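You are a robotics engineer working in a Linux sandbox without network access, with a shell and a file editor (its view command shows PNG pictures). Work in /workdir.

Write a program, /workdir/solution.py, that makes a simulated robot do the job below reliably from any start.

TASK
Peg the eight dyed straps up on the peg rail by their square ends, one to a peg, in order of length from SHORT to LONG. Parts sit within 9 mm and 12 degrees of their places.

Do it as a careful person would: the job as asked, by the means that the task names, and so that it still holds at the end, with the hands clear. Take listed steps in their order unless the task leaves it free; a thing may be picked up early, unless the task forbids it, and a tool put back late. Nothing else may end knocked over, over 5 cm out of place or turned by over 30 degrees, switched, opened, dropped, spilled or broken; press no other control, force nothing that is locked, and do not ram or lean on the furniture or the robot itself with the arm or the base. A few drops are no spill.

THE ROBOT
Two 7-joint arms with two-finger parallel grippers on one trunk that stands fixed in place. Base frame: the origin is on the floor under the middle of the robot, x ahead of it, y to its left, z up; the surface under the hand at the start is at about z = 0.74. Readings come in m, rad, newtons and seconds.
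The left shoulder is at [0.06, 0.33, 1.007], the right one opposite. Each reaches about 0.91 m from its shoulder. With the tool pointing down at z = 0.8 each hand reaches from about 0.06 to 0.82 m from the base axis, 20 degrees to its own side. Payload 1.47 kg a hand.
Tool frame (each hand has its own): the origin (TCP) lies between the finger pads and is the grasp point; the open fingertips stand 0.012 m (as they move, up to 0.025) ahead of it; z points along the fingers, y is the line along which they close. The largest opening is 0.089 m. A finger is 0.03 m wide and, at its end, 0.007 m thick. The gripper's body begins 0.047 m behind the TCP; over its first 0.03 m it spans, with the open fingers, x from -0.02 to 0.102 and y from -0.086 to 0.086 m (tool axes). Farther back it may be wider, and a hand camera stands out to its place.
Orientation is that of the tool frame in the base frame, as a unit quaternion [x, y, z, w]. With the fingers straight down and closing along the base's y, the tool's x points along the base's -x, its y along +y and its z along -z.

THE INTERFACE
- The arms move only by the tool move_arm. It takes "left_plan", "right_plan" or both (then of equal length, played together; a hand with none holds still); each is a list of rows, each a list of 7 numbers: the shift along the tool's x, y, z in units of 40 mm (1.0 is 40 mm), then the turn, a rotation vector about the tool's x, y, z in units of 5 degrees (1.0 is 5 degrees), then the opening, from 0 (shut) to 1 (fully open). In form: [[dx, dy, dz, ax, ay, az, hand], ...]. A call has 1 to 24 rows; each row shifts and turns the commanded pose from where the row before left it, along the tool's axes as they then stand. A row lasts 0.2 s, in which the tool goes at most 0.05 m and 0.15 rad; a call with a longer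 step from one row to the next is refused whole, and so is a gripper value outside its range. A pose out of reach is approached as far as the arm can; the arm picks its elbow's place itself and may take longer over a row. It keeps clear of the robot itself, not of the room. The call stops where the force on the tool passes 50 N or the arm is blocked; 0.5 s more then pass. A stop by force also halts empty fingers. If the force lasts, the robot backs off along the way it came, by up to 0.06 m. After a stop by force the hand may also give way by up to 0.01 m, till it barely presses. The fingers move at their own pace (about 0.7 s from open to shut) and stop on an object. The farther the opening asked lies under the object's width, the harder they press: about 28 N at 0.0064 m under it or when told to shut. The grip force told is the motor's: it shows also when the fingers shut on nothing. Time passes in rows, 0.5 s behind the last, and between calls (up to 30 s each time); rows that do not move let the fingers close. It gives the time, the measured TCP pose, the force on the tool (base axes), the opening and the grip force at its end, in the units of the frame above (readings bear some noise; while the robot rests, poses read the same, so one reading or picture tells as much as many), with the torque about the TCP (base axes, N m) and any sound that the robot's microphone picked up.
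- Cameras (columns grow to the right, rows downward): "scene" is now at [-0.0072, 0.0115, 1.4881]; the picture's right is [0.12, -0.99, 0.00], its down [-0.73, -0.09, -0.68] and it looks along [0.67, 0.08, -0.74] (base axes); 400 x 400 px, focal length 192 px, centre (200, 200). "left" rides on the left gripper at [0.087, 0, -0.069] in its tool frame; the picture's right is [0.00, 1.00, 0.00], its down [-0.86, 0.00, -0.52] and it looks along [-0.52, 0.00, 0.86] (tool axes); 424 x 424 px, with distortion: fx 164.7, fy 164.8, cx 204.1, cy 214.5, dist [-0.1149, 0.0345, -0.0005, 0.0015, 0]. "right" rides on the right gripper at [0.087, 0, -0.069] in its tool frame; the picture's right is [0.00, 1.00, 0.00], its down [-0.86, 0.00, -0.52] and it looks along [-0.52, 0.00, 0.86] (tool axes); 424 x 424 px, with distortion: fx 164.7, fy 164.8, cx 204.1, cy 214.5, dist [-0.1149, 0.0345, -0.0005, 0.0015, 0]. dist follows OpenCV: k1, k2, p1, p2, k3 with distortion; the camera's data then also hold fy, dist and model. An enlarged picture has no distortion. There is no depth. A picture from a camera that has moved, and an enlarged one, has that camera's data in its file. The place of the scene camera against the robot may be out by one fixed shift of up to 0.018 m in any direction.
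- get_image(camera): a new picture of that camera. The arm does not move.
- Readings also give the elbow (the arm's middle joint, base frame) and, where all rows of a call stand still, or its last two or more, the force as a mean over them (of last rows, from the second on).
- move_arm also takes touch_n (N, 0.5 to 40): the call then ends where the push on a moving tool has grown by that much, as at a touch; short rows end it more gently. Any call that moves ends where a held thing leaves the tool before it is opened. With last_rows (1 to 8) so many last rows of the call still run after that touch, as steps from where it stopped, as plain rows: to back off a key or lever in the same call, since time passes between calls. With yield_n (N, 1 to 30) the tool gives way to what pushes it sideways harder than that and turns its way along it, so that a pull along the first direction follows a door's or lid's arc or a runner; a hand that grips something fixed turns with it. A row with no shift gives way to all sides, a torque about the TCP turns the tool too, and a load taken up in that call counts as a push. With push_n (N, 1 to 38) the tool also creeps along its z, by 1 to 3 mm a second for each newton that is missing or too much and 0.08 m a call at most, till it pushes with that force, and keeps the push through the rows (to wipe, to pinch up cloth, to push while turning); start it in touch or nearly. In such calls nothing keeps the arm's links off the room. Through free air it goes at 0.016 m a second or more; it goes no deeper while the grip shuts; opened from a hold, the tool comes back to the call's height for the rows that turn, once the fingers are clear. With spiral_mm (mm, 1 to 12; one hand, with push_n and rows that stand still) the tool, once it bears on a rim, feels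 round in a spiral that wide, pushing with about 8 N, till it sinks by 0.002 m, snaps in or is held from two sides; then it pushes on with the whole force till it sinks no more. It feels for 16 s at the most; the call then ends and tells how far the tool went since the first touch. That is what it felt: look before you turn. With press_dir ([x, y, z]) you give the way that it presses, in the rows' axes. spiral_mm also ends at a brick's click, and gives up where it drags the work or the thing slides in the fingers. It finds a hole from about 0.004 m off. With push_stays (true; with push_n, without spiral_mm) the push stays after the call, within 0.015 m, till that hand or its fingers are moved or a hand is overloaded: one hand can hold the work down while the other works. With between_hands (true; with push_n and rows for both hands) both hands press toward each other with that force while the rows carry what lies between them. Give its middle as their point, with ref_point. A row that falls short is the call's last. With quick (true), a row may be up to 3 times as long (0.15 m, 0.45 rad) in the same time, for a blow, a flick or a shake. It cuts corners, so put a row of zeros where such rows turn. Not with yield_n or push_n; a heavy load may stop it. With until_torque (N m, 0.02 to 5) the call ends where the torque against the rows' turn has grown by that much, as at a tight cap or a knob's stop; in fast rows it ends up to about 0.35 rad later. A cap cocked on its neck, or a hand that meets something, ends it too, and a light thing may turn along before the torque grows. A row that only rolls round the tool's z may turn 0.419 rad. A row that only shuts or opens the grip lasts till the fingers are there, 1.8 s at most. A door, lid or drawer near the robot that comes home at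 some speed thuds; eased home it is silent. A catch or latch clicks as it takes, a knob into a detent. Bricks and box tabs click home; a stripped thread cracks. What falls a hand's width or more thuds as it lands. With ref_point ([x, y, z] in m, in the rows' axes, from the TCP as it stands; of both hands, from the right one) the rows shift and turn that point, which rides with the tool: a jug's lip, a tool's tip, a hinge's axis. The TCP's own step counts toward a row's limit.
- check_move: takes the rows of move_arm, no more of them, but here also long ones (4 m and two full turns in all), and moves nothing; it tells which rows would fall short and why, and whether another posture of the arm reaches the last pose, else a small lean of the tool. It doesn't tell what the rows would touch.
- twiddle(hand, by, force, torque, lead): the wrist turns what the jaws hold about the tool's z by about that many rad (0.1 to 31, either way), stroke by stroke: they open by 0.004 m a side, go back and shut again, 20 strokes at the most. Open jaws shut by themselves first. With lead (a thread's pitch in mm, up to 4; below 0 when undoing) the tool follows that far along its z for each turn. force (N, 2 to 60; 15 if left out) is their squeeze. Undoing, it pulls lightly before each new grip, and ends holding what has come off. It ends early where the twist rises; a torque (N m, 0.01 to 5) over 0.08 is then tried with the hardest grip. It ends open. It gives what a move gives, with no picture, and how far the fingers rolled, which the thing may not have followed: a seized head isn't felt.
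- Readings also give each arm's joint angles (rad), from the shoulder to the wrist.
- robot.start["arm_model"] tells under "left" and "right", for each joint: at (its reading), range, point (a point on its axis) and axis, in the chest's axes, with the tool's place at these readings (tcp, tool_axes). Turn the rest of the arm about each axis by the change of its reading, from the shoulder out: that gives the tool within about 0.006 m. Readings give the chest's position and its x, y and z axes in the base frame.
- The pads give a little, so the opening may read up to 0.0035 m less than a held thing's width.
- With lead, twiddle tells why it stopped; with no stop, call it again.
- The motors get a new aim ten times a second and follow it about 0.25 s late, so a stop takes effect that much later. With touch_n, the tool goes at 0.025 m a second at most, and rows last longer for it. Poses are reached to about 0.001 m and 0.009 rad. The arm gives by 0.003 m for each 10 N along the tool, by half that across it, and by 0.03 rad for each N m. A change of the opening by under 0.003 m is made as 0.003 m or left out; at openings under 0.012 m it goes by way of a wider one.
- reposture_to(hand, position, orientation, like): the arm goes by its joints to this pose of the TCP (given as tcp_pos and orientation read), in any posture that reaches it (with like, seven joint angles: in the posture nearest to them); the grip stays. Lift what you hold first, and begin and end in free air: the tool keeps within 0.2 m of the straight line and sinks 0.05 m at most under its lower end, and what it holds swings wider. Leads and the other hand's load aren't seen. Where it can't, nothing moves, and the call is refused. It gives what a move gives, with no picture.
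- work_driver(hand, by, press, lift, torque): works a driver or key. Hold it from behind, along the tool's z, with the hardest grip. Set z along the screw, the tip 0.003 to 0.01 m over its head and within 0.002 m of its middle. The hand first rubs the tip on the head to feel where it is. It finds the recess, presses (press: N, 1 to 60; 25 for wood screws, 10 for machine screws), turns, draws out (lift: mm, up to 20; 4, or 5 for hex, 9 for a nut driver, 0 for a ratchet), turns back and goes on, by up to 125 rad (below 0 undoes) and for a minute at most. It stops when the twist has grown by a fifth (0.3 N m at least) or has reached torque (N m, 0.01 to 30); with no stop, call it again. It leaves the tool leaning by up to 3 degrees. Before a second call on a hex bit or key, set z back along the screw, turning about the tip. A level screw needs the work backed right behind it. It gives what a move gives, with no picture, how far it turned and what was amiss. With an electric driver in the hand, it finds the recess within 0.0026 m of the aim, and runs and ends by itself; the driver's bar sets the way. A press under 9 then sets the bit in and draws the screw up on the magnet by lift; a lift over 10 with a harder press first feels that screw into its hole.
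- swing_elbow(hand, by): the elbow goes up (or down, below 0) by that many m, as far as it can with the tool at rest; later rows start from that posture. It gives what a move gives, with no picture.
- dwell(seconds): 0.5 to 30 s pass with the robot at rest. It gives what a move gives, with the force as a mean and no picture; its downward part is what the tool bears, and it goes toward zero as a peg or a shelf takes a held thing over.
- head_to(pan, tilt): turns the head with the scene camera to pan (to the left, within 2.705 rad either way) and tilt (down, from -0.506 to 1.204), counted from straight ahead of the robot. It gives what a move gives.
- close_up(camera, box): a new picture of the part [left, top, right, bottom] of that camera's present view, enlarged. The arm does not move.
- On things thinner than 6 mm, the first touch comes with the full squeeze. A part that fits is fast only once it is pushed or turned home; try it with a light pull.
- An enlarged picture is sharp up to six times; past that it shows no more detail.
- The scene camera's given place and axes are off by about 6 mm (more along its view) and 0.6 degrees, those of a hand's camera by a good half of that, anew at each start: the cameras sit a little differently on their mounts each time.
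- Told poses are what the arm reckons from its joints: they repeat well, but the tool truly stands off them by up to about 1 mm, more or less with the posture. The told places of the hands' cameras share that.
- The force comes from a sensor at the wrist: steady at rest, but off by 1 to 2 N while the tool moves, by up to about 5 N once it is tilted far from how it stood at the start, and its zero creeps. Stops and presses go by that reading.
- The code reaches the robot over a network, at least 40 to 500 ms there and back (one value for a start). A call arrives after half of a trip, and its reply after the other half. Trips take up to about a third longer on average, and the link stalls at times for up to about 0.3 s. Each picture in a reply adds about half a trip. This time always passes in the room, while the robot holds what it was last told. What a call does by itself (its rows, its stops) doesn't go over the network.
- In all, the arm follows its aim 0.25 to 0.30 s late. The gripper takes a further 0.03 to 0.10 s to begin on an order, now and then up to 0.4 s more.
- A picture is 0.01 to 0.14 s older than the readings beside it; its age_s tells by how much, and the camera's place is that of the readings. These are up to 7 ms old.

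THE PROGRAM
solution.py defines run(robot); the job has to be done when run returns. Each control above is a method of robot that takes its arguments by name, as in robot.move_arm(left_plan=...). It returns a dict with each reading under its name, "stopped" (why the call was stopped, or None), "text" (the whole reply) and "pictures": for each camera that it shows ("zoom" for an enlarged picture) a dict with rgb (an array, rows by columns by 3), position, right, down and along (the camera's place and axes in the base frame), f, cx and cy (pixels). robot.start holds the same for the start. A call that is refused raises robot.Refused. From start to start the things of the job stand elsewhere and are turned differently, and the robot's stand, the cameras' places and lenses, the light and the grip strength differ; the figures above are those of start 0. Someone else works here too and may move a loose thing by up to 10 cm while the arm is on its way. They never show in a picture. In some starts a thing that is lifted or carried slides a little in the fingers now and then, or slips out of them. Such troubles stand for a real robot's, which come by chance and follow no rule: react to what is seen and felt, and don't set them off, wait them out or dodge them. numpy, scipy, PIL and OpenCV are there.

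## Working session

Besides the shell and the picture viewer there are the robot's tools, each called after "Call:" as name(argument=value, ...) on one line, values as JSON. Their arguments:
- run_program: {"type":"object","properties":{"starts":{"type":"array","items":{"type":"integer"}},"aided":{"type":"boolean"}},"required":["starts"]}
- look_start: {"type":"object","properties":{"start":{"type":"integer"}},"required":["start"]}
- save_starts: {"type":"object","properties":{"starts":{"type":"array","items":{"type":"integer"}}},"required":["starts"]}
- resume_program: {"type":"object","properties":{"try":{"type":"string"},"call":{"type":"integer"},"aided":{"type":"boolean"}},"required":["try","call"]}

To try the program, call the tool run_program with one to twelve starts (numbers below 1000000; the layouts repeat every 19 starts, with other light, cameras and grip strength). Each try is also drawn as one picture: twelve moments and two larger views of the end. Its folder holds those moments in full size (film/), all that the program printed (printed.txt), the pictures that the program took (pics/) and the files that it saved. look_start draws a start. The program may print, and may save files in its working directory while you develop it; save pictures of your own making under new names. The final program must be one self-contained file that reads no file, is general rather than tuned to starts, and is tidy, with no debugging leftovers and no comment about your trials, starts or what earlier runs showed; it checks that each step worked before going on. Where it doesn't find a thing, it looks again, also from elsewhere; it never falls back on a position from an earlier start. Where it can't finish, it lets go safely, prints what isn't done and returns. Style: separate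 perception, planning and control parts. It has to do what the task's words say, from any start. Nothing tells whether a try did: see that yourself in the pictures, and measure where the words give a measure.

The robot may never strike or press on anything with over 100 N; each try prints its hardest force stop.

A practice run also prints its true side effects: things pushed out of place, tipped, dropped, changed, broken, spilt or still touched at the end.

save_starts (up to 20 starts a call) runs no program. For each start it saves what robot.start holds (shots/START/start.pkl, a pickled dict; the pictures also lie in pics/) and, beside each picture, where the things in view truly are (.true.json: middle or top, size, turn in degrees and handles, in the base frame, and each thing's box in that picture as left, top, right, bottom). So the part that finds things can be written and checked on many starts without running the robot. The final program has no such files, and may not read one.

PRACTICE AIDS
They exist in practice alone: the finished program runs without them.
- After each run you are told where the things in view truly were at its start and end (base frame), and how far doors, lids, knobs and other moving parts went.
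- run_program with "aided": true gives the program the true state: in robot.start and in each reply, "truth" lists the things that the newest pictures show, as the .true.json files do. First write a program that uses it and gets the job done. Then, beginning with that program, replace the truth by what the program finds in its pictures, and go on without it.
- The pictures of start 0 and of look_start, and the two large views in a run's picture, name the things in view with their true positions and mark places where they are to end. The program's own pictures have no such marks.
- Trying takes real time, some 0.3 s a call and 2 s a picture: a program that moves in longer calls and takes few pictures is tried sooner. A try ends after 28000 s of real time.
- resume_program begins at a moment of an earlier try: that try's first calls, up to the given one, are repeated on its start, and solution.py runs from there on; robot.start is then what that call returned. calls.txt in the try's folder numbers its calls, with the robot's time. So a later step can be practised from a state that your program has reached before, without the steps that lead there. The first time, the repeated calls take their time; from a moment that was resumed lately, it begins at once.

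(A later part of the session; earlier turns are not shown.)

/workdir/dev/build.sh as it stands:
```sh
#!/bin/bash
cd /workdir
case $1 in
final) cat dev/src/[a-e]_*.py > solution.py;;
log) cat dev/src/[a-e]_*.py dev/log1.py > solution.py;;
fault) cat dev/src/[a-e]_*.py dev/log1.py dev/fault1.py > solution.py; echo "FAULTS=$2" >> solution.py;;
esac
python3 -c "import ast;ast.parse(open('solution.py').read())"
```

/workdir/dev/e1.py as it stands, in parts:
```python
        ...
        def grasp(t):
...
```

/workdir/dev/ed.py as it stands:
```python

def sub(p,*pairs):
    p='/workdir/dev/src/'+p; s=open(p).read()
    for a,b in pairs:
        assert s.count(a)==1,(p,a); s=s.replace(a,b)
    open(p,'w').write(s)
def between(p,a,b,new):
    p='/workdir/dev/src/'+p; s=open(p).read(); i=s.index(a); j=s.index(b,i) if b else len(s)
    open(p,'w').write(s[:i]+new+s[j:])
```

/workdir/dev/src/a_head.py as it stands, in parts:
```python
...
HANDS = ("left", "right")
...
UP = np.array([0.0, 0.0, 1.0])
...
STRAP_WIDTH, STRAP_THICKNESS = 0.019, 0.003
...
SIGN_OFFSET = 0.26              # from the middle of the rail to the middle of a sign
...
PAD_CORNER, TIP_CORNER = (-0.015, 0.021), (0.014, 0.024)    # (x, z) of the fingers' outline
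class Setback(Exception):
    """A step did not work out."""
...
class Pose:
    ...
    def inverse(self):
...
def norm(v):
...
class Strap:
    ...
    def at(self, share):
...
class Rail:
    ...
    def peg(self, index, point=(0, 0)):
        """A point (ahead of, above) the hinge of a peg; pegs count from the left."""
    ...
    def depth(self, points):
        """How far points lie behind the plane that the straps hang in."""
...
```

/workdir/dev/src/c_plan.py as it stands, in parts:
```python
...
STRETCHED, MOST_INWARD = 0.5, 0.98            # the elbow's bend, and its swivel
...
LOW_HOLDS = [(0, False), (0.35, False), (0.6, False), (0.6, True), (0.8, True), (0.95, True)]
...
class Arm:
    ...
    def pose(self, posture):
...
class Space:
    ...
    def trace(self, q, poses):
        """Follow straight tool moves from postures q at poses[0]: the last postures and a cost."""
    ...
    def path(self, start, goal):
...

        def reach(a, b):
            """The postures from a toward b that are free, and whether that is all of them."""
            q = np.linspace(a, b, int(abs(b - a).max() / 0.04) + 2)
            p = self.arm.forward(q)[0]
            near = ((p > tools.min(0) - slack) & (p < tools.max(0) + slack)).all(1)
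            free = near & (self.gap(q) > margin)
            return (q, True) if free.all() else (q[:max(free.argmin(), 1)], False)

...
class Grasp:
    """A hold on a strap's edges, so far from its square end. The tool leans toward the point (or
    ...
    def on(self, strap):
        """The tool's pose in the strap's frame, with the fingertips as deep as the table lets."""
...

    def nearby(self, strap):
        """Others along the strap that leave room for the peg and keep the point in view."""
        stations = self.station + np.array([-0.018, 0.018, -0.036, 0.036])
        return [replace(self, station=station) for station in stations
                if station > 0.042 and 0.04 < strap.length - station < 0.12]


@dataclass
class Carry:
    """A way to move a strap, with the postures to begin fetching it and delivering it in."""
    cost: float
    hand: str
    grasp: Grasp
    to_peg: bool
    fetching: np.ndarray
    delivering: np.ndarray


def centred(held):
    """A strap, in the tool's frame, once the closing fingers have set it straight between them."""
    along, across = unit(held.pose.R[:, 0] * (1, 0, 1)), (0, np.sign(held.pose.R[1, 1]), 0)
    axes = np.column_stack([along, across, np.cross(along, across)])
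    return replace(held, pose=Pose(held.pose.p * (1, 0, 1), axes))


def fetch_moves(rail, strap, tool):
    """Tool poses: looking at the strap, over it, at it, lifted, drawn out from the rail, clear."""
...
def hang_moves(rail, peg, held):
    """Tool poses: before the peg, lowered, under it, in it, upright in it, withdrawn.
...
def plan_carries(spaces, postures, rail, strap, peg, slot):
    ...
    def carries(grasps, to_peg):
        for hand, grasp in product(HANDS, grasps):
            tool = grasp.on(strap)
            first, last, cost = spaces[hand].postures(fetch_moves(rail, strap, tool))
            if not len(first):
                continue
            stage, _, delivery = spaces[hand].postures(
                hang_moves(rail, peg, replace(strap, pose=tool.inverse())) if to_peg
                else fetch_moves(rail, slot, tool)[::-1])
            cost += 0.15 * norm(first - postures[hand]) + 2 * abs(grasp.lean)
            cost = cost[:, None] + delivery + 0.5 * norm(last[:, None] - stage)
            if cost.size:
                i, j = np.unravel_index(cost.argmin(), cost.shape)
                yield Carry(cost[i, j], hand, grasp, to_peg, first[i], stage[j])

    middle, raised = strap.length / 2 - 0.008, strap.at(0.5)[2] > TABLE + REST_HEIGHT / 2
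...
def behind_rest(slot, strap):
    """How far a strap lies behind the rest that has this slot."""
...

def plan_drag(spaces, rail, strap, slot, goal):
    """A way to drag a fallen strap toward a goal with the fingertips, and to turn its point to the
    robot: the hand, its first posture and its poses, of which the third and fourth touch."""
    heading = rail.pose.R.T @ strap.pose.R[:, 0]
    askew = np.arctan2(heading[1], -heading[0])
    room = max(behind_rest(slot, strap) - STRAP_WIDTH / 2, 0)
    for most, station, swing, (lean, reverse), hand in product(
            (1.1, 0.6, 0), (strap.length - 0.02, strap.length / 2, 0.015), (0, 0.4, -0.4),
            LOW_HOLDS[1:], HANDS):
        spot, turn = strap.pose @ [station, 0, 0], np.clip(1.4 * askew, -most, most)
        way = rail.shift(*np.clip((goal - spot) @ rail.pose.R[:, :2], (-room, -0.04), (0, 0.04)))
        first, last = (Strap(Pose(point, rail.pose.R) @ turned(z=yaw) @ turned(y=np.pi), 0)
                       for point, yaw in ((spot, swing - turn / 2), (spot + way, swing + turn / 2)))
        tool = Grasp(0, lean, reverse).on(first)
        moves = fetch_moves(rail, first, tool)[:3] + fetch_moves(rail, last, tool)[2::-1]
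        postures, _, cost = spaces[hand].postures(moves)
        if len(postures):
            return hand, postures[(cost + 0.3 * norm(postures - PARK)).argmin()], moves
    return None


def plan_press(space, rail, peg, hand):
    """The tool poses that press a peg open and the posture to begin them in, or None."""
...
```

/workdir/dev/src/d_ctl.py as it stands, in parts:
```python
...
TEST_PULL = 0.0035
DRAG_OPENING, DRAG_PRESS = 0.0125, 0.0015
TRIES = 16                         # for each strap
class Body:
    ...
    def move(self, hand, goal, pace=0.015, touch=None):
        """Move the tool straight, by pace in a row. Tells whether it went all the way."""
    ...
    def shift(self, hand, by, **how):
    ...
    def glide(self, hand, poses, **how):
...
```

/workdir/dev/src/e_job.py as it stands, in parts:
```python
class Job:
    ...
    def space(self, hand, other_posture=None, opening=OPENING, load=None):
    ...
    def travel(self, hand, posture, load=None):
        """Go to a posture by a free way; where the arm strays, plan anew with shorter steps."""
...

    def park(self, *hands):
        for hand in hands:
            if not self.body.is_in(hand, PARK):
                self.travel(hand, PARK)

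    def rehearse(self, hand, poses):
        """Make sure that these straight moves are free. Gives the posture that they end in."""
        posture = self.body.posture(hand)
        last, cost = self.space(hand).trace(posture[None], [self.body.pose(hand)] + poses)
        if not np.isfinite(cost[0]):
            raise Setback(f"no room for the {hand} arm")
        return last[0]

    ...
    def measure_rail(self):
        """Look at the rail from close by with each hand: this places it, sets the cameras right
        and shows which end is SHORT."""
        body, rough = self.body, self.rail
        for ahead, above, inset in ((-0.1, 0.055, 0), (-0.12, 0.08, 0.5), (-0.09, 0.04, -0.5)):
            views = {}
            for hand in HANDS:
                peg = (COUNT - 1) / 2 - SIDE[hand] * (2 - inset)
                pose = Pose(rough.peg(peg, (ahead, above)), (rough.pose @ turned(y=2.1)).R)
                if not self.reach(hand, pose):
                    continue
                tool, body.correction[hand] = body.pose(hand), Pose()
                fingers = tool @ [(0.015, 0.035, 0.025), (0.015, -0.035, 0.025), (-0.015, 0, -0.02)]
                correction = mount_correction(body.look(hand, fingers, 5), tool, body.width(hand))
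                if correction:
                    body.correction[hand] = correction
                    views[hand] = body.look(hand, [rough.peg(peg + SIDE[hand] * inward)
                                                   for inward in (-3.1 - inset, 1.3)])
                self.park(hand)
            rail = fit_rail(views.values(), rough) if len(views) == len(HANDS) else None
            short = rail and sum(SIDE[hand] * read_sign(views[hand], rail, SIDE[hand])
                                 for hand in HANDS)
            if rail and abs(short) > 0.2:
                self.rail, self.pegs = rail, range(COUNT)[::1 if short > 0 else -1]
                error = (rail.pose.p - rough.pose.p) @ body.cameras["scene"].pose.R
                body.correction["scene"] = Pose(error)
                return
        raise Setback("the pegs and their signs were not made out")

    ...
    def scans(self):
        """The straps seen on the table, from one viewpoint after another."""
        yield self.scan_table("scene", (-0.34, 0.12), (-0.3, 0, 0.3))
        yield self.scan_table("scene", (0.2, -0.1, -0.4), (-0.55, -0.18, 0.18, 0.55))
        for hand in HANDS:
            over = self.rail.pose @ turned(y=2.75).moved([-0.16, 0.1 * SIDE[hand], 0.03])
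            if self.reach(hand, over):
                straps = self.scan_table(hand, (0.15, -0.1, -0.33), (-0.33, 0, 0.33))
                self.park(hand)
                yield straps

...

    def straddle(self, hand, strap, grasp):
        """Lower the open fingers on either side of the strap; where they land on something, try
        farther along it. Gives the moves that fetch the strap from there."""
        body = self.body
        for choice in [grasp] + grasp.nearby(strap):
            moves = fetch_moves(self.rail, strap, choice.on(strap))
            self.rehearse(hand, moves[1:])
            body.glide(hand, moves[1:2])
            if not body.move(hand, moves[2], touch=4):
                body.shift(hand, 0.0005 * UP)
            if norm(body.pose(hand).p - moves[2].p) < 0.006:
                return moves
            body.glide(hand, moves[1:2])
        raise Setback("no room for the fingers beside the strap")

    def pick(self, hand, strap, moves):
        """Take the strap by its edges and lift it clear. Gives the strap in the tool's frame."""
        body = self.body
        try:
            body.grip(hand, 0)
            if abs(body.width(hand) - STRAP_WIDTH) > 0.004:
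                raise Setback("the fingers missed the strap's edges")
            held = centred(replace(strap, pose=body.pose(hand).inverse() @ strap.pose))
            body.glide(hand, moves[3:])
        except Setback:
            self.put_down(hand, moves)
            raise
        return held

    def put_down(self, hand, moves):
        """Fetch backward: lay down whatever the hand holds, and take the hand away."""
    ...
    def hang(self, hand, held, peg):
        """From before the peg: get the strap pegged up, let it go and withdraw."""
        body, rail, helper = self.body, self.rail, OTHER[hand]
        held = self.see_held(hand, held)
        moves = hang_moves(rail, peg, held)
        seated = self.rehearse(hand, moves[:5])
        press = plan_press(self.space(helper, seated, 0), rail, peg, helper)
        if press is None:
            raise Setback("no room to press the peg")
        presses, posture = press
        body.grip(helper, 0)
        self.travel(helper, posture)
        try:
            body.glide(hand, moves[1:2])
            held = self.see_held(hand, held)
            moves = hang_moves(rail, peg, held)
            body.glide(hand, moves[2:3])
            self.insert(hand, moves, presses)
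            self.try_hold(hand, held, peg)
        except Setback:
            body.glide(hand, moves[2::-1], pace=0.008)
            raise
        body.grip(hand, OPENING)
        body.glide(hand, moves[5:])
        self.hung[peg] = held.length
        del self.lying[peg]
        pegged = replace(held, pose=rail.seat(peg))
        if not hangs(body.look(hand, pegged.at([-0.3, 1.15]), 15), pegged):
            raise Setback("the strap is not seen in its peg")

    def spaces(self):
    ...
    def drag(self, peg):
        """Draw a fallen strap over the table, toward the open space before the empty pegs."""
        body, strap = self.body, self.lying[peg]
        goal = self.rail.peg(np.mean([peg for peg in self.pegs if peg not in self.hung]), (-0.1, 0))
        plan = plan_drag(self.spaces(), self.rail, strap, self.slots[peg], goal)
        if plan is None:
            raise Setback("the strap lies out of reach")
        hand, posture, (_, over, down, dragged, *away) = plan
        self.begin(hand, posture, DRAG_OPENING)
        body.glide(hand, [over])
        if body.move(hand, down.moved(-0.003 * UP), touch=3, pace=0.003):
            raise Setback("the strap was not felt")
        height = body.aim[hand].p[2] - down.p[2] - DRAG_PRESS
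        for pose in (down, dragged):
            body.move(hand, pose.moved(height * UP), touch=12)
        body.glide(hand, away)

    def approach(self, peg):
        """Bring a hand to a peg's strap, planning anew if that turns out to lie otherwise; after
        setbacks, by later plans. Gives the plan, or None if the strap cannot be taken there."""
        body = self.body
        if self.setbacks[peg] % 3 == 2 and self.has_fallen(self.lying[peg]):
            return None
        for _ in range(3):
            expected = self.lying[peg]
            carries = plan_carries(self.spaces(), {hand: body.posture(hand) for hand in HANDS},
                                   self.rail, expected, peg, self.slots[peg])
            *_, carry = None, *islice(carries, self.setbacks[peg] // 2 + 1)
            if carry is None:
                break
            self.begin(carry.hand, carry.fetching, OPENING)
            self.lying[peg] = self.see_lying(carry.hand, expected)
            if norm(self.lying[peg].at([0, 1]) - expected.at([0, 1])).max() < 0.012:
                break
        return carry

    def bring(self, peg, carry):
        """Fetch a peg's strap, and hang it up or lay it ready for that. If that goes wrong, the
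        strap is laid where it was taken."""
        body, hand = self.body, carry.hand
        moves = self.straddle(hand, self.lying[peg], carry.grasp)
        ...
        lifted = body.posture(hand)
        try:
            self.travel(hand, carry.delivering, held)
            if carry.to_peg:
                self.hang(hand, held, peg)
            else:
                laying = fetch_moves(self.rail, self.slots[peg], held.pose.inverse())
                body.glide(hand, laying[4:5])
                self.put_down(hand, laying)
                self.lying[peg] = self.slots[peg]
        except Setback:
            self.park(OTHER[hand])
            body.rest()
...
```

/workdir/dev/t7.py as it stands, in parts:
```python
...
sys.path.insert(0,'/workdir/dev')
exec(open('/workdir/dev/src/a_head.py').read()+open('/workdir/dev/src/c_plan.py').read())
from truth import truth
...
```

```bash
cd /workdir/dev && python3 - <<'E'
from ed import *
between('c_plan.py','    def nearby(self, strap):','def centred','''    def nearby(self, strap):
        """Others a little farther along the strap, either way."""
        stations = self.station + np.array([-0.018, 0.018, -0.036, 0.036])
        return [replace(self, station=station) for station in stations
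                if 0.012 < station < strap.length - 0.025]


@dataclass
class Carry:
    """A way to move a strap, to its peg or else its slot, and the posture to begin in."""
    cost: float
    hand: str
    grasp: Grasp
    to_peg: bool
    posture: np.ndarray


def suits_peg(held):
    """Whether a strap is held so that the peg has room and the point stays in view."""
    station = held.pose.inverse().p[0]
    return station > 0.042 and 0.04 < held.length - station < 0.125


''')
sub('c_plan.py',('''            cost += 0.15 * norm(first - postures[hand]) + 2 * abs(grasp.lean)
            cost = cost[:, None] + delivery + 0.5 * norm(last[:, None] - stage)
            if cost.size:
                i, j = np.unravel_index(cost.argmin(), cost.shape)
                yield Carry(cost[i, j], hand, grasp, to_peg, first[i], stage[j])
''','''            if len(stage):
                cost += 0.15 * norm(first - postures[hand]) + 2 * (last[:, 3] < STRETCHED)
                cost += (delivery + 0.5 * norm(last[:, None] - stage)).min(1) + 2 * abs(grasp.lean)
                yield Carry(cost.min(), hand, grasp, to_peg, first[cost.argmin()])
'''))
between('c_plan.py','def plan_drag','        first, last = (Strap','''def drag_way(rail, spot, room, others):
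    """How to drag a spot of a strap: out from under the rail and away from the stand's feet, but
    within the room behind the rest and short of the other straps."""
    left = (rail.pose.inverse() @ spot)[1]
    from_foot = left - np.sign(left) * SIGN_OFFSET
    aside = 0.035 * np.sign(from_foot) * (abs(from_foot) < 0.07)
    for other in others:
        ahead, beside, _ = ((other.at(np.linspace(0, 1, 9)) - spot) @ rail.pose.R).T
        room = (-ahead - 0.04).min(initial=room, where=(ahead < 0) & (abs(beside - aside) < 0.06))
    return rail.shift(-max(min(rail.depth(spot) + 0.1, room), 0.01), aside)


def plan_drag(spaces, rail, strap, slot, others):
    """A way to drag a fallen strap into the open with the fingertips, turning its point to the
    robot: the hand, its first posture and its poses, of which the third and fourth touch."""
    heading = rail.pose.R.T @ strap.pose.R[:, 0]
    askew = np.arctan2(heading[1], -heading[0])
    for most, station, swing, (lean, reverse), hand in product(
            (1.1, 0.6, 0), (strap.length - 0.022, strap.length / 2, 0.015), (0, 0.4, -0.4),
            LOW_HOLDS[1:], HANDS):
        spot, turn = strap.pose @ [station, 0, 0], np.clip(1.4 * askew, -most, most)
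        way = drag_way(rail, spot, behind_rest(slot, strap) - STRAP_WIDTH / 2, others)
''')
sub('c_plan.py',('tool = Grasp(0, lean, reverse).on(first)','tool = Grasp(-TIP_CORNER[0] / np.cos(lean), lean, reverse).on(first)'))
between('e_job.py','    def reach(','    def park(','''    def reach(self, hand, poses, load=None):
        """Go to the first of these poses in the easiest posture to go on through the others.
        Tells whether there is one."""
        postures, _, cost = self.space(hand).postures(poses)
        if len(postures):
            cost += 0.5 * norm(postures - self.body.posture(hand))
            self.travel(hand, postures[cost.argmin()], load)
        return len(postures) > 0

''')
between('e_job.py','    def rehearse(','    # -----','''    def rehearse(self, hand, poses):
        """The posture that these straight moves would end in, or None if they are not free."""
        posture = self.body.posture(hand)
        last, cost = self.space(hand).trace(posture[None], [self.body.pose(hand)] + poses)
        return last[0] if np.isfinite(cost[0]) else None

''')
between('e_job.py','    def straddle(','    def pick(','''    def straddle(self, hand, strap, grasp):
        """Lower the open fingers on either side of the strap. Where they land on something, try
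        farther along it, and at last make do with their tips. Gives the moves that fetch it."""
        body = self.body
        for short, choice in product((0.006, 0.013), [grasp] + grasp.nearby(strap)):
            moves = fetch_moves(self.rail, strap, choice.on(strap))
            if self.rehearse(hand, moves[1:]) is None:
                continue
            body.glide(hand, moves[1:2])
            if not body.move(hand, moves[2], touch=4):
                body.shift(hand, 0.0005 * UP)
            if norm(body.pose(hand).p - moves[2].p) < short:
                return moves
            body.glide(hand, moves[1:2])
        raise Setback("no room for the hand at the strap")

''')
sub('e_job.py',('self.reach(hand, pose):','self.reach(hand, [pose]):'),('self.reach(hand, over):','self.reach(hand, [over]):'),
('''        press = plan_press(self.space(helper, seated, 0), rail, peg, helper)
        if press is None:
            raise Setback("no room to press the peg")''','''        press = seated is not None and plan_press(self.space(helper, seated, 0), rail, peg, helper)
        if not press:
            raise Setback("no room for both hands at the peg")'''),
('''"""Draw a fallen strap over the table, toward the open space before the empty pegs."""
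        body, strap = self.body, self.lying[peg]
        goal = self.rail.peg(np.mean([peg for peg in self.pegs if peg not in self.hung]), (-0.1, 0))
        plan = plan_drag(self.spaces(), self.rail, strap, self.slots[peg], goal)''','''"""Draw a fallen strap over the table, to where it is easier to take."""
        body, strap = self.body, self.lying[peg]
        others = [other for other in self.lying.values() if other is not strap]
        plan = plan_drag(self.spaces(), self.rail, strap, self.slots[peg], others)'''),
('carry.fetching','carry.posture'),
('''        try:
            self.travel(hand, carry.delivering, held)
            if carry.to_peg:
                self.hang(hand, held, peg)
            else:
                laying = fetch_moves(self.rail, self.slots[peg], held.pose.inverse())
                body.glide(hand, laying[4:5])
                self.put_down(hand, laying)
                self.lying[peg] = self.slots[peg]
''','''        hanging = hang_moves(self.rail, peg, held)
        laying = fetch_moves(self.rail, self.slots[peg], held.pose.inverse())
        try:
            if carry.to_peg and suits_peg(held) and self.reach(hand, hanging, held):
                self.hang(hand, held, peg)
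            elif self.reach(hand, laying[::-1], held):
                body.glide(hand, laying[4:5])
                self.put_down(hand, laying)
                self.lying[peg] = self.slots[peg]
            else:
                raise Setback("no room to carry the strap")
'''))
sub('d_ctl.py',('0.0125, 0.0015','0.0125, 0.002'))
E
./build.sh fault "{0:('under',0.1,0),2:('under',-0.1,0.05),4:('stage',),5:('under',0.05,0.05),7:('under',0,0)}"
```

```text
(no output)
```

Call:
run_program(starts=[6668,2859])

```text
start 6668: the program ran to its end; ended at 1282 s after 820 calls; force stops 0; side effects: none; picture: runs/034_start6668/film.png
truly, at the start (base frame, m): black dyed short strap middle [0.358, -0.125, 0.759], turned -95.0 degrees; brown dyed short strap middle [0.378, 0.083, 0.759], turned -95.0 degrees; black dyed short strap middle [0.348, -0.228, 0.759], turned -95.0 degrees; beige dyed short strap middle [0.368, -0.021, 0.759], turned -95.0 degrees; brown dyed short strap middle [0.382, 0.134, 0.759], turned -95.0 degrees; black dyed short strap middle [0.353, -0.176, 0.759], turned -95.0 degrees; red dyed short strap middle [0.373, 0.031, 0.759], turned -95.0 degrees; black dyed short strap middle [0.363, -0.073, 0.759], turned -95.0 degrees; second rail peg jaw middle [0.575, 0.1, 1.022], turned to -0.0 degrees (shut 0.0, open 27.0); third rail peg jaw middle [0.575, 0.04, 1.022], turned to -0.0 degrees (shut 0.0, open 27.0); first rail peg jaw middle [0.575, 0.16, 1.022], turned to -0.0 degrees (shut 0.0, open 27.0); fourth rail peg jaw middle [0.575, -0.02, 1.022], turned to -0.0 degrees (shut 0.0, open 27.0); fifth rail peg jaw middle [0.575, -0.08, 1.022], turned to -0.0 degrees (shut 0.0, open 27.0); seventh rail peg jaw middle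 [0.575, -0.2, 1.022], turned to -0.0 degrees (shut 0.0, open 27.0); sixth rail peg jaw middle [0.575, -0.14, 1.022], turned to -0.0 degrees (shut 0.0, open 27.0); eighth rail peg jaw middle [0.575, -0.26, 1.022], turned to -0.0 degrees (shut 0.0, open 27.0)
truly, at the end (base frame, m): black dyed short strap middle [0.579, 0.161, 0.958], turned -90.0 degrees; brown dyed short strap middle [0.579, 0.1, 0.951], turned -90.0 degrees; black dyed short strap middle [0.579, 0.041, 0.941], turned 90.0 degrees; beige dyed short strap middle [0.579, -0.021, 0.935], turned -90.0 degrees; brown dyed short strap middle [0.579, -0.079, 0.929], turned -90.0 degrees; black dyed short strap middle [0.354, -0.178, 0.759], turned -96.0 degrees; red dyed short strap middle [0.579, -0.201, 0.91], turned -90.0 degrees; black dyed short strap middle [0.031, -0.228, 0.047], turned -113.0 degrees; eighth rail peg jaw middle [0.575, -0.26, 1.022], turned to -0.0 degrees (shut 0.0, open 27.0); seventh rail peg jaw middle [0.575, -0.2, 1.022], turned to 5.1 degrees (shut 0.0, open 27.0); first rail peg jaw middle [0.575, 0.16, 1.022], turned to 5.2 degrees (shut 0.0, open 27.0); sixth rail peg jaw middle [0.575, -0.14, 1.022], turned to -0.0 degrees (shut 0.0, open 27.0); second rail peg jaw middle [0.575, 0.1, 1.022], turned to 4.8 degrees (shut 0.0, open 27.0); fifth rail peg jaw middle [0.574, -0.08, 1.023], turned to 6.5 degrees (shut 0.0, open 27.0); third rail peg jaw middle [0.575, 0.04, 1.022], turned to 5.0 degrees (shut 0.0, open 27.0); fourth rail peg jaw middle [0.575, -0.02, 1.022], turned to 5.0 degrees (shut 0.0, open 27.0)
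truly, parts that move: second rail peg jaw turns from 0 (shut) to 27 (open) degrees: -0 at the start, -0 to 17.9 on the way, 4.8 at the end; third rail peg jaw turns from 0 (shut) to 27 (open) degrees: -0 at the start, -0 to 18.8 on the way, 5 at the end; first rail peg jaw turns from 0 (shut) to 27 (open) degrees: -0 at the start, -0 to 21.4 on the way, 5.2 at the end; fourth rail peg jaw turns from 0 (shut) to 27 (open) degrees: -0 at the start, -0 to 18.2 on the way, 5 at the end; fifth rail peg jaw turns from 0 (shut) to 27 (open) degrees: -0 at the start, -0 to 18.9 on the way, 6.5 at the end; seventh rail peg jaw turns from 0 (shut) to 27 (open) degrees: -0 at the start, -0 to 21.1 on the way, 5.1 at the end; sixth rail peg jaw turns from 0 (shut) to 27 (open) degrees: -0 at the start, -0 to -0 on the way, -0 at the end; eighth rail peg jaw turns from 0 (shut) to 27 (open) degrees: -0 at the start, -0 to -0 on the way, -0 at the end
Peg 1: fault; looking again.
Peg 3: fault; looking again.
Peg 4: the strap is not seen in the hand; looking again.
Peg 5: the strap is not seen in the hand; looking again.
Peg 6: fault; looking again.
Peg 8: fault; looking again.
Not done: no strap hangs in pegs [6, 8], counted from the left.

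start 2859: the program ran to its end; ended at 1461 s after 839 calls; force stops 1, the hardest at 50 N; side effects: none; picture: runs/034_start2859/film.png
truly, at the start (base frame, m): black dyed short strap middle [0.523, -0.028, 0.759], turned -86.0 degrees; brown dyed short strap middle [0.506, 0.179, 0.759], turned -86.0 degrees; black dyed short strap middle [0.531, -0.132, 0.759], turned -86.0 degrees; beige dyed short strap middle [0.514, 0.075, 0.759], turned -86.0 degrees; brown dyed short strap middle [0.502, 0.231, 0.759], turned -86.0 degrees; black dyed short strap middle [0.527, -0.08, 0.759], turned -86.0 degrees; red dyed short strap middle [0.51, 0.127, 0.759], turned -86.0 degrees; black dyed short strap middle [0.519, 0.023, 0.759], turned -86.0 degrees; seventh rail peg jaw middle [0.675, -0.1, 1.022], turned to -0.0 degrees (shut 0.0, open 27.0); eighth rail peg jaw middle [0.675, -0.16, 1.022], turned to -0.0 degrees (shut 0.0, open 27.0); sixth rail peg jaw middle [0.675, -0.04, 1.022], turned to -0.0 degrees (shut 0.0, open 27.0); fifth rail peg jaw middle [0.675, 0.02, 1.022], turned to -0.0 degrees (shut 0.0, open 27.0); third rail peg jaw middle [0.675, 0.14, 1.022], turned to -0.0 degrees (shut 0.0, open 27.0); second rail peg jaw middle [0.675, 0.2, 1.022], turned to -0.0 degrees (shut 0.0, open 27.0); fourth rail peg jaw middle [0.675, 0.08, 1.022], turned to -0.0 degrees (shut 0.0, open 27.0); first rail peg jaw middle [0.675, 0.26, 1.022], turned to -0.0 degrees (shut 0.0, open 27.0)
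truly, at the end (base frame, m): black dyed short strap middle [0.679, 0.259, 0.958], turned -90.0 degrees; brown dyed short strap middle [0.679, 0.199, 0.948], turned -90.0 degrees; black dyed short strap middle [0.679, 0.139, 0.941], turned -90.0 degrees; beige dyed short strap middle [0.679, 0.08, 0.934], turned -90.0 degrees; brown dyed short strap middle [0.679, 0.02, 0.927], turned -90.0 degrees; black dyed short strap middle [0.679, -0.039, 0.92], turned 90.0 degrees; red dyed short strap middle [0.679, -0.1, 0.913], turned -90.0 degrees; black dyed short strap middle [0.679, -0.16, 0.905], turned -90.0 degrees; first rail peg jaw middle [0.675, 0.26, 1.022], turned to 5.4 degrees (shut 0.0, open 27.0); second rail peg jaw middle [0.675, 0.2, 1.022], turned to 5.1 degrees (shut 0.0, open 27.0); eighth rail peg jaw middle [0.675, -0.16, 1.022], turned to 4.7 degrees (shut 0.0, open 27.0); third rail peg jaw middle [0.675, 0.14, 1.022], turned to 5.4 degrees (shut 0.0, open 27.0); seventh rail peg jaw middle [0.675, -0.1, 1.022], turned to 5.2 degrees (shut 0.0, open 27.0); fourth rail peg jaw middle [0.675, 0.08, 1.022], turned to 4.9 degrees (shut 0.0, open 27.0)
truly, parts that move: seventh rail peg jaw turns from 0 (shut) to 27 (open) degrees: -0 at the start, -0 to 20.6 on the way, 5.2 at the end; eighth rail peg jaw turns from 0 (shut) to 27 (open) degrees: -0 at the start, -0 to 17.8 on the way, 4.7 at the end; sixth rail peg jaw turns from 0 (shut) to 27 (open) degrees: -0 at the start, -0 to 17.7 on the way, 5 at the end; fifth rail peg jaw turns from 0 (shut) to 27 (open) degrees: -0 at the start, -0 to 18.7 on the way, 5.1 at the end; third rail peg jaw turns from 0 (shut) to 27 (open) degrees: -0 at the start, -0 to 21.5 on the way, 5.4 at the end;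 second rail peg jaw turns from 0 (shut) to 27 (open) degrees: -0 at the start, -0 to 21.1 on the way, 5.1 at the end; fourth rail peg jaw turns from 0 (shut) to 27 (open) degrees: -0 at the start, -0 to 18.8 on the way, 4.9 at the end; first rail peg jaw turns from 0 (shut) to 27 (open) degrees: -0 at the start, -0 to 22.4 on the way, 5.4 at the end
Peg 1: fault; looking again.
Peg 1: the strap no longer lies where it was seen; looking again.
Peg 3: fault; looking again.
Peg 5: the strap is not seen in the hand; looking again.
Peg 5: the fingers missed the strap's edges; looking again.
Peg 5: the strap no longer lies where it was seen; looking again.
Peg 5: the strap no longer lies where it was seen; looking again.
Peg 5: the fingers missed the strap's edges; looking again.
Peg 6: fault; looking again.
Peg 8: fault; looking again.
Peg 5: the fingers missed the strap's edges; looking again.
All straps hang in their pegs, from SHORT to LONG.
```

```bash
cd /workdir && python3 dev/tv.py '034*6668'; python3 dev/tv.py '034*2859'; grep -n "50 N\|passed\|blocked" -B6 -A4 runs/034_start2859/trace.txt | cut -c1-220; tail -32 runs/034_start6668/trace.txt | cut -c1-150
```

```text
[39] P0 #8(359,-125,760 th-6 L110)>(359,-125,760 th-5 L110) {right 0.047 0  P} !bring fault
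[95] P0 #14(597,254,742 th94 L110)>(585,258,754 th83 s0.20 L111) #15>(585,258,753 th83 s0.21 L110) {left 0.020 0 R} bring OK
[126] P0 #16(359,-125,760 th-6 L110)>(360,-126,760 th-6 L110) {right 0.047 0  P} bring OK
[174] P1 #21(379,82,760 th-6 L124)>(379,83,760 th-5 L125) {right 0.054 0  P} bring OK
[222] P2 #26(350,-229,760 th-6 L140)>(349,-229,760 th-5 L140) {right 0.062 0  P} !bring fault
[283] P2 {None} drag OK
[313] P2 #35(557,-39,742 th-27 L140)>(558,-38,742 th-27 L139) {left 0.062 20} bring OK
[336] P2 #36(350,-229,760 th-5 L140)>(352,-230,760 th-5 L140) {right 0.062 0  P} bring OK
[382] P3 #41(369,-22,760 th-6 L155)>(369,-22,760 th-5 L155) {right 0.069 0  P} !bring the strap is not seen in the hand
[462] P3 #53(296,-14,760 th-5 L155)>(295,-14,761 th-5 s0.04 L154) {left 0.069 0  P} bring OK
[526] P4 #58(243,120,760 th14 L169)>(243,121,760 th15 L170) {right 0.077 0  P} !bring the strap is not seen in the hand
[582] P4 #69(426,-96,760 th-166 L169)>None #70>(431,-101,742 th-166 L170) #71>(431,-101,742 th-166 L170) {right 0.077 0  P} bring OK
[636] P5 #76(332,-176,760 th-175 L186)>None #77>(325,-175,760 th-175 L184) {left 0.085 0  P} !bring fault
[718] P5 {None} drag OK
[765] P5 #102(541,-76,742 th-138 L186)>(542,-75,742 th-138 L185) {left 0.020 0 R} bring OK
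[791] P5 #103(354,-177,760 th-6 L186)>(355,-178,760 th-6 L184) {left 0.085 0  P} bring OK
[830] P5 #104(354,-177,760 th-6 L186)>(354,-178,760 th-6 L184) {left 0.085 0  P} bring OK
[864] P5 #105(354,-177,760 th-6 L186)>(355,-178,760 th-6 L184) {left 0.085 0  P} bring OK
[898] P5 #106(354,-177,760 th-6 L186)>(356,-178,760 th-6 L184) {left 0.085 0  P} bring OK
[932] P5 #107(354,-177,760 th-6 L186)>(354,-177,760 th-6 L184) {left 0.085 0  P} bring OK
[966] P6 #108(271,18,760 th11 L199)>(270,18,760 th11 L199) {left 0.092 0  P} bring OK
[1010] P7 #113(294,-84,760 th12 L215)>(294,-83,760 th12 L215) {left 0.100 0  P} !bring fault

[53] P0 #14(522,-31,760 th5 L110)>(523,-28,760 th4 L110) {right 0.047 0  P} !bring fault
[125] P0 #26(668,374,742 th117 L110)>None #27>None !approach the strap no longer lies where it w
[171] P0 {None} drag OK
[217] P0 #46(659,375,742 th114 L110)>None #47>(658,372,745 th103 s0.13 L116) #48>(656,373,747 th102 s0.17 L112) {left 0.020 0 R} bring OK
[252] P0 #49(522,-31,760 th5 L110)>(523,-30,760 th5 L110) {right 0.047 0  P} bring OK
[302] P1 #54(504,177,760 th4 L124)>(506,180,760 th4 L125) {right 0.054 0  P} bring OK
[348] P2 #59(531,-135,760 th5 L140)>(531,-131,760 th4 L140) {right 0.062 0  P} !bring fault
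[406] P2 #65(743,124,742 th-8 L140)>None #66>(748,126,742 th-8 L143) {left 0.110 34 R} bring OK
[436] P2 #67(531,-134,760 th5 L140)>(529,-134,760 th4 L140) {right 0.062 0  P} bring OK
[486] P3 #72(513,73,760 th5 L154)>(515,76,760 th4 L155) {right 0.069 0  P} bring OK
[532] P4 #77(500,229,760 th4 L169)>(502,232,760 th4 L170) {right 0.076 8  P} !bring the strap is not seen in the hand
[575] P4 #82(668,56,742 th71 L169)>(669,56,742 th70 L169) {right 0.139 34 R} !bring the fingers missed the strap's edges
[610] P4 {None} drag OK
[640] P4 #89(689,51,742 th53 L169)>None #90>None !approach the strap no longer lies where it w
[668] P4 #94(689,51,742 th53 L169)>None #95>None !approach the strap no longer lies where it w
[696] P4 {None} drag OK
[726] P4 #102(703,17,742 th16 L169)>(703,18,742 th16 L165) {left 0.139 20} !bring the fingers missed the strap's edges
[760] P4 {None} drag OK
[790] P5 #109(526,-83,760 th5 L185)>(526,-81,760 th5 L184) {left 0.085 0  P} !bring fault
[859] P5 #121(767,-74,742 th-3 L185)>(771,-73,742 th-3 L189) {left 0.155 34 R} bring OK
[884] P5 #122(526,-83,760 th5 L185)>(523,-84,760 th4 L184) {left 0.085 0  P} bring OK
[932] P6 #127(509,125,760 th5 L198)>(509,127,760 th5 L198) {left 0.091 0  P} bring OK
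[978] P7 #132(516,19,760 th11 L215)>(517,21,760 th11 L214) {left 0.099 0  P} !bring fault
[1046] P7 #138(483,9,760 th13 L215)>(483,11,760 th13 L214) {left 0.099 0  P} bring OK
[1074] P7 #139(517,21,760 th5 L215)>(520,21,760 th6 L214) {left 0.099 0  P} bring OK
[1116] P4 #144(682,56,742 th28 L169)>None #145>(682,56,742 th28 L165) {left 0.139 20} !bring the fingers missed the strap's edges
[1157] P4 #149(667,85,742 th33 L169)>None #150>(668,85,742 th33 L165) {left 0.139 20} bring OK
[1202] P4 #154(501,227,760 th4 L169)>(504,229,760 th4 L170) {right 0.076 0  P} bring OK
730-pic 102 see_lying left
731-> find_lying S([783.7, 40.5, 741.5] d[-0.959, -0.283, 0.0] L168.6) -> S([781.8, 41.2, 741.5] d[-0.959, -0.283, 0.0] L165.2)
732-> approach 4 -> left 0.139 20 rev=False peg=False
733-t847.9 move l [0.6402, -0.0004, 0.7933] F [0.2, 0.0, -0.6] w 0.0359  
734-t850.0 move l [0.6402, -0.0002, 0.7686] F [0.6, -0.4, 0.3] w 0.0359  stopped in row 2 (left hand): the force on the tool changed by as much as was asked; the commanded pose now lies on the row's line, as far along as
735-t851.1 move l [0.64, -0.0001, 0.7685] F [0.2, -0.2, -0.1] w 0.0359  
736:t852.3 move l [0.6397, -0.0005, 0.7708] F [-0.3, 0.4, 1.8] w 0.0  stopped in row 1 (left hand): the force on the tool passed its limit at 50 N (the readings are from after the stop); the commanded pose is now the mea
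737-===== put_down _ left _
738-t853.7 move l [0.6397, -0.0017, 0.771] F [0.2, -0.6, 2.1] w 0.0359  
739-t855.1 move l [0.6393, -0.0009, 0.7929] F [-0.1, -0.3, -0.7] w 0.0359  
740-t857.5 move l [0.5616, -0.0013, 0.8383] F [0.0, -0.2, -0.7] w 0.0359  
> hangs S([579.9, -200.0, 1012.7] d[0.0, 0.0, -1.0] L199.2) -> True
> hangs S([579.9, -260.0, 1012.7] d[0.0, 0.0, -1.0] L215.2) -> False
pic 117 scan_table scene
pic 118 scan_table scene
> scan_table scene -> 
     S([446.6, -187.8, 759.5] d[-0.995, 0.099, 0.0] L185.7)
pic 119 scan_table scene
pic 120 scan_table scene
pic 121 scan_table scene
pic 122 scan_table scene
pic 123 scan_table scene
pic 124 scan_table scene
> scan_table scene -> 
     S([446.5, -187.7, 759.5] d[-0.995, 0.099, 0.0] L185.7)
t1250.8 repo l [0.4205, 0.0501, 1.0567] F [-0.4, 0.8, 0.1] w 0.0356 dq 0.00 
pic 125 scan_table left
pic 126 scan_table left
pic 127 scan_table left
pic 128 scan_table left
> scan_table left -> 
     S([307.8, -174.1, 759.5] d[0.995, -0.096, 0.0] L141.9)
t1271.5 repo l [0.3198, 0.3049, 1.1503] F [-0.3, 0.6, -0.3] w 0.0356 dq 0.04 
t1273.2 repo r [0.4215, -0.1495, 1.0569] F [0.2, -0.5, 0.6] w 0.0 dq 0.01 
pic 129 scan_table right
pic 130 scan_table right
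pic 131 scan_table right
pic 132 scan_table right
> scan_table right -> 
     S([306.4, -172.8, 759.5] d[0.996, -0.092, 0.0] L145.6)
t1282.3 repo r [0.3196, -0.3037, 1.1504] F [0.1, -0.6, 0.2] w 0.0 dq 0.04 
> survey -> None
cpu 236.766818776
```

```bash
cd /workdir; ls dev dev/src dev/bak; wc -l dev/src/*; cat dev/build.sh; cat dev/src/a_head*
```

```text
dev:
aid1.py
an.sh
bak
base.py
build.sh
data.py
e1.py
e2.py
e3.py
e4.py
ed.py
fault1.py
kin.py
lib0.py
log1.py
mont.py
p1.py
p10.py
p11.py
p12.py
p13.py
p14.py
p15.py
p16.py
p2.py
p3.py
p4.py
p5.py
p6.py
p7.py
p8.py
p9.py
resume.py
showlog.py
slip.py
src
sumtr.py
t1.py
t10.py
t11.py
t2.py
t3.py
t4.py
t5.py
t6.py
t7.py
t8.py
t9.py
truth.py
tv.py
vis.py
x1.py

dev/bak:
v1

dev/src:
a_head.py
b_see.py
c_plan.py
d_ctl.py
e_job.py
  119 dev/src/a_head.py
  347 dev/src/b_see.py
  408 dev/src/c_plan.py
  124 dev/src/d_ctl.py
  416 dev/src/e_job.py
 1414 total
#!/bin/bash
cd /workdir
case $1 in
final) cat dev/src/[a-e]_*.py > solution.py;;
log) cat dev/src/[a-e]_*.py dev/log1.py > solution.py;;
fault) cat dev/src/[a-e]_*.py dev/log1.py dev/fault1.py > solution.py; echo "FAULTS=$2" >> solution.py;;
esac
python3 -c "import ast;ast.parse(open('solution.py').read())"
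"""Peg eight straps up on a rail by their square ends, in order of length from SHORT to LONG.

One hand takes a strap by its edges and holds it upright under its peg. The other presses the peg
open; the strap is raised into it, and let go once a light pull shows that the peg holds it.
Lengths are in metres, angles in radians and forces in newtons.
"""
from dataclasses import dataclass, replace
from functools import lru_cache
from itertools import islice, product

import cv2
import numpy as np
from scipy import ndimage
from scipy.optimize import least_squares, linear_sum_assignment
from scipy.spatial.transform import Rotation

HANDS = ("left", "right")
OTHER = {"left": "right", "right": "left"}
SIDE = {"left": 1, "right": -1}
UP = np.array([0.0, 0.0, 1.0])

TABLE = 0.74
COUNT = 8
STRAP_WIDTH, STRAP_THICKNESS = 0.019, 0.003
TAPER = [(0.0158, 0.0095), (0.0089, 0.0076), (0.0034, 0.0043), (0, 0)]  # (from point, half width)
REST_HEIGHT = 0.018             # of the ribs that the straps lie on
REST_DEPTH = 0.09               # over these ribs
PEG_PITCH, PEG_WIDTH = 0.06, 0.013
PEG_TIP = (-0.0048, -0.035)     # lower front edge of a peg: (ahead of, above) its hinge
PEG_TAIL = (-0.0115, 0.032)     # upper front edge
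SEAT = (-0.001, -0.0135)        # square end of a strap that is pegged up
SIGN_OFFSET = 0.26              # from the middle of the rail to the middle of a sign
SAME_LENGTH = 0.007             # measures that differ by less are of one strap

FULL_OPENING, OPENING = 0.089, 0.036
FINGER_AHEAD, FINGER_WIDTH, FINGER_THICKNESS = 0.024, 0.03, 0.007
PAD_CORNER, TIP_CORNER = (-0.015, 0.021), (0.014, 0.024)    # (x, z) of the fingers' outline


class Setback(Exception):
    """A step did not work out."""


# ======================================================================================= geometry

class Pose:
    """A frame: its origin p and its axes (the columns of R). pose @ x maps points or poses."""

    def __init__(self, p=(0, 0, 0), R=np.eye(3)):
        self.p, self.R = np.array(p, float), np.array(R, float)

    def __matmul__(self, other):
        if isinstance(other, Pose):
            return Pose(self @ other.p, self.R @ other.R)
        return np.asarray(other) @ self.R.T + self.p

    def inverse(self):
        return Pose(-self.R.T @ self.p, self.R.T)

    def moved(self, shift):
        return Pose(self.p + shift, self.R)

    def turn_to(self, other):
        """The rotation vector, in own axes, that leads to the other's orientation."""
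        return Rotation.from_matrix(self.R.T @ other.R).as_rotvec()

    def toward(self, other, share):
        return (self @ turned(*self.turn_to(other) * share)).moved((other.p - self.p) * share)


def turned(x=0.0, y=0.0, z=0.0):
    return Pose(R=Rotation.from_rotvec([x, y, z]).as_matrix())


def norm(v):
    return np.linalg.norm(v, axis=-1)


def unit(v):
    return v / (norm(v)[..., None] + 1e-12)


@dataclass
class Strap:
    """Its frame lies in the middle of the square end: x runs to the point, z into the face."""
    pose: Pose
    length: float

    def at(self, share):
        return self.pose @ np.multiply.outer(share, [self.length, 0, 0])

    def slid(self, along):
        return replace(self, pose=self.pose @ Pose([along, 0, 0]))

    def covers(self, points):
        local = self.pose.inverse() @ points - (self.length / 2, 0, 0)
        return (abs(local[:, :2]) < (self.length / 2 + 0.01, STRAP_WIDTH / 2)).all()


@dataclass
class Rail:
    """Its frame lies amid the pegs' hinges: x away from the robot, y to the left, z up."""
    pose: Pose

    def peg(self, index, point=(0, 0)):
        """A point (ahead of, above) the hinge of a peg; pegs count from the left."""
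        return self.pose @ [point[0], ((COUNT - 1) / 2 - index) * PEG_PITCH, point[1]]

    def shift(self, ahead=0.0, left=0.0, up=0.0):
        return self.pose.R @ [ahead, left, up]

    def seat(self, index):
        """The pose of a strap that hangs in this peg."""
        return Pose(self.peg(index, SEAT), self.pose.R @ turned(y=np.pi / 2).R)

    def depth(self, points):
        """How far points lie behind the plane that the straps hang in."""
        return (points - self.pose.p) @ self.pose.R[:, 0]
```

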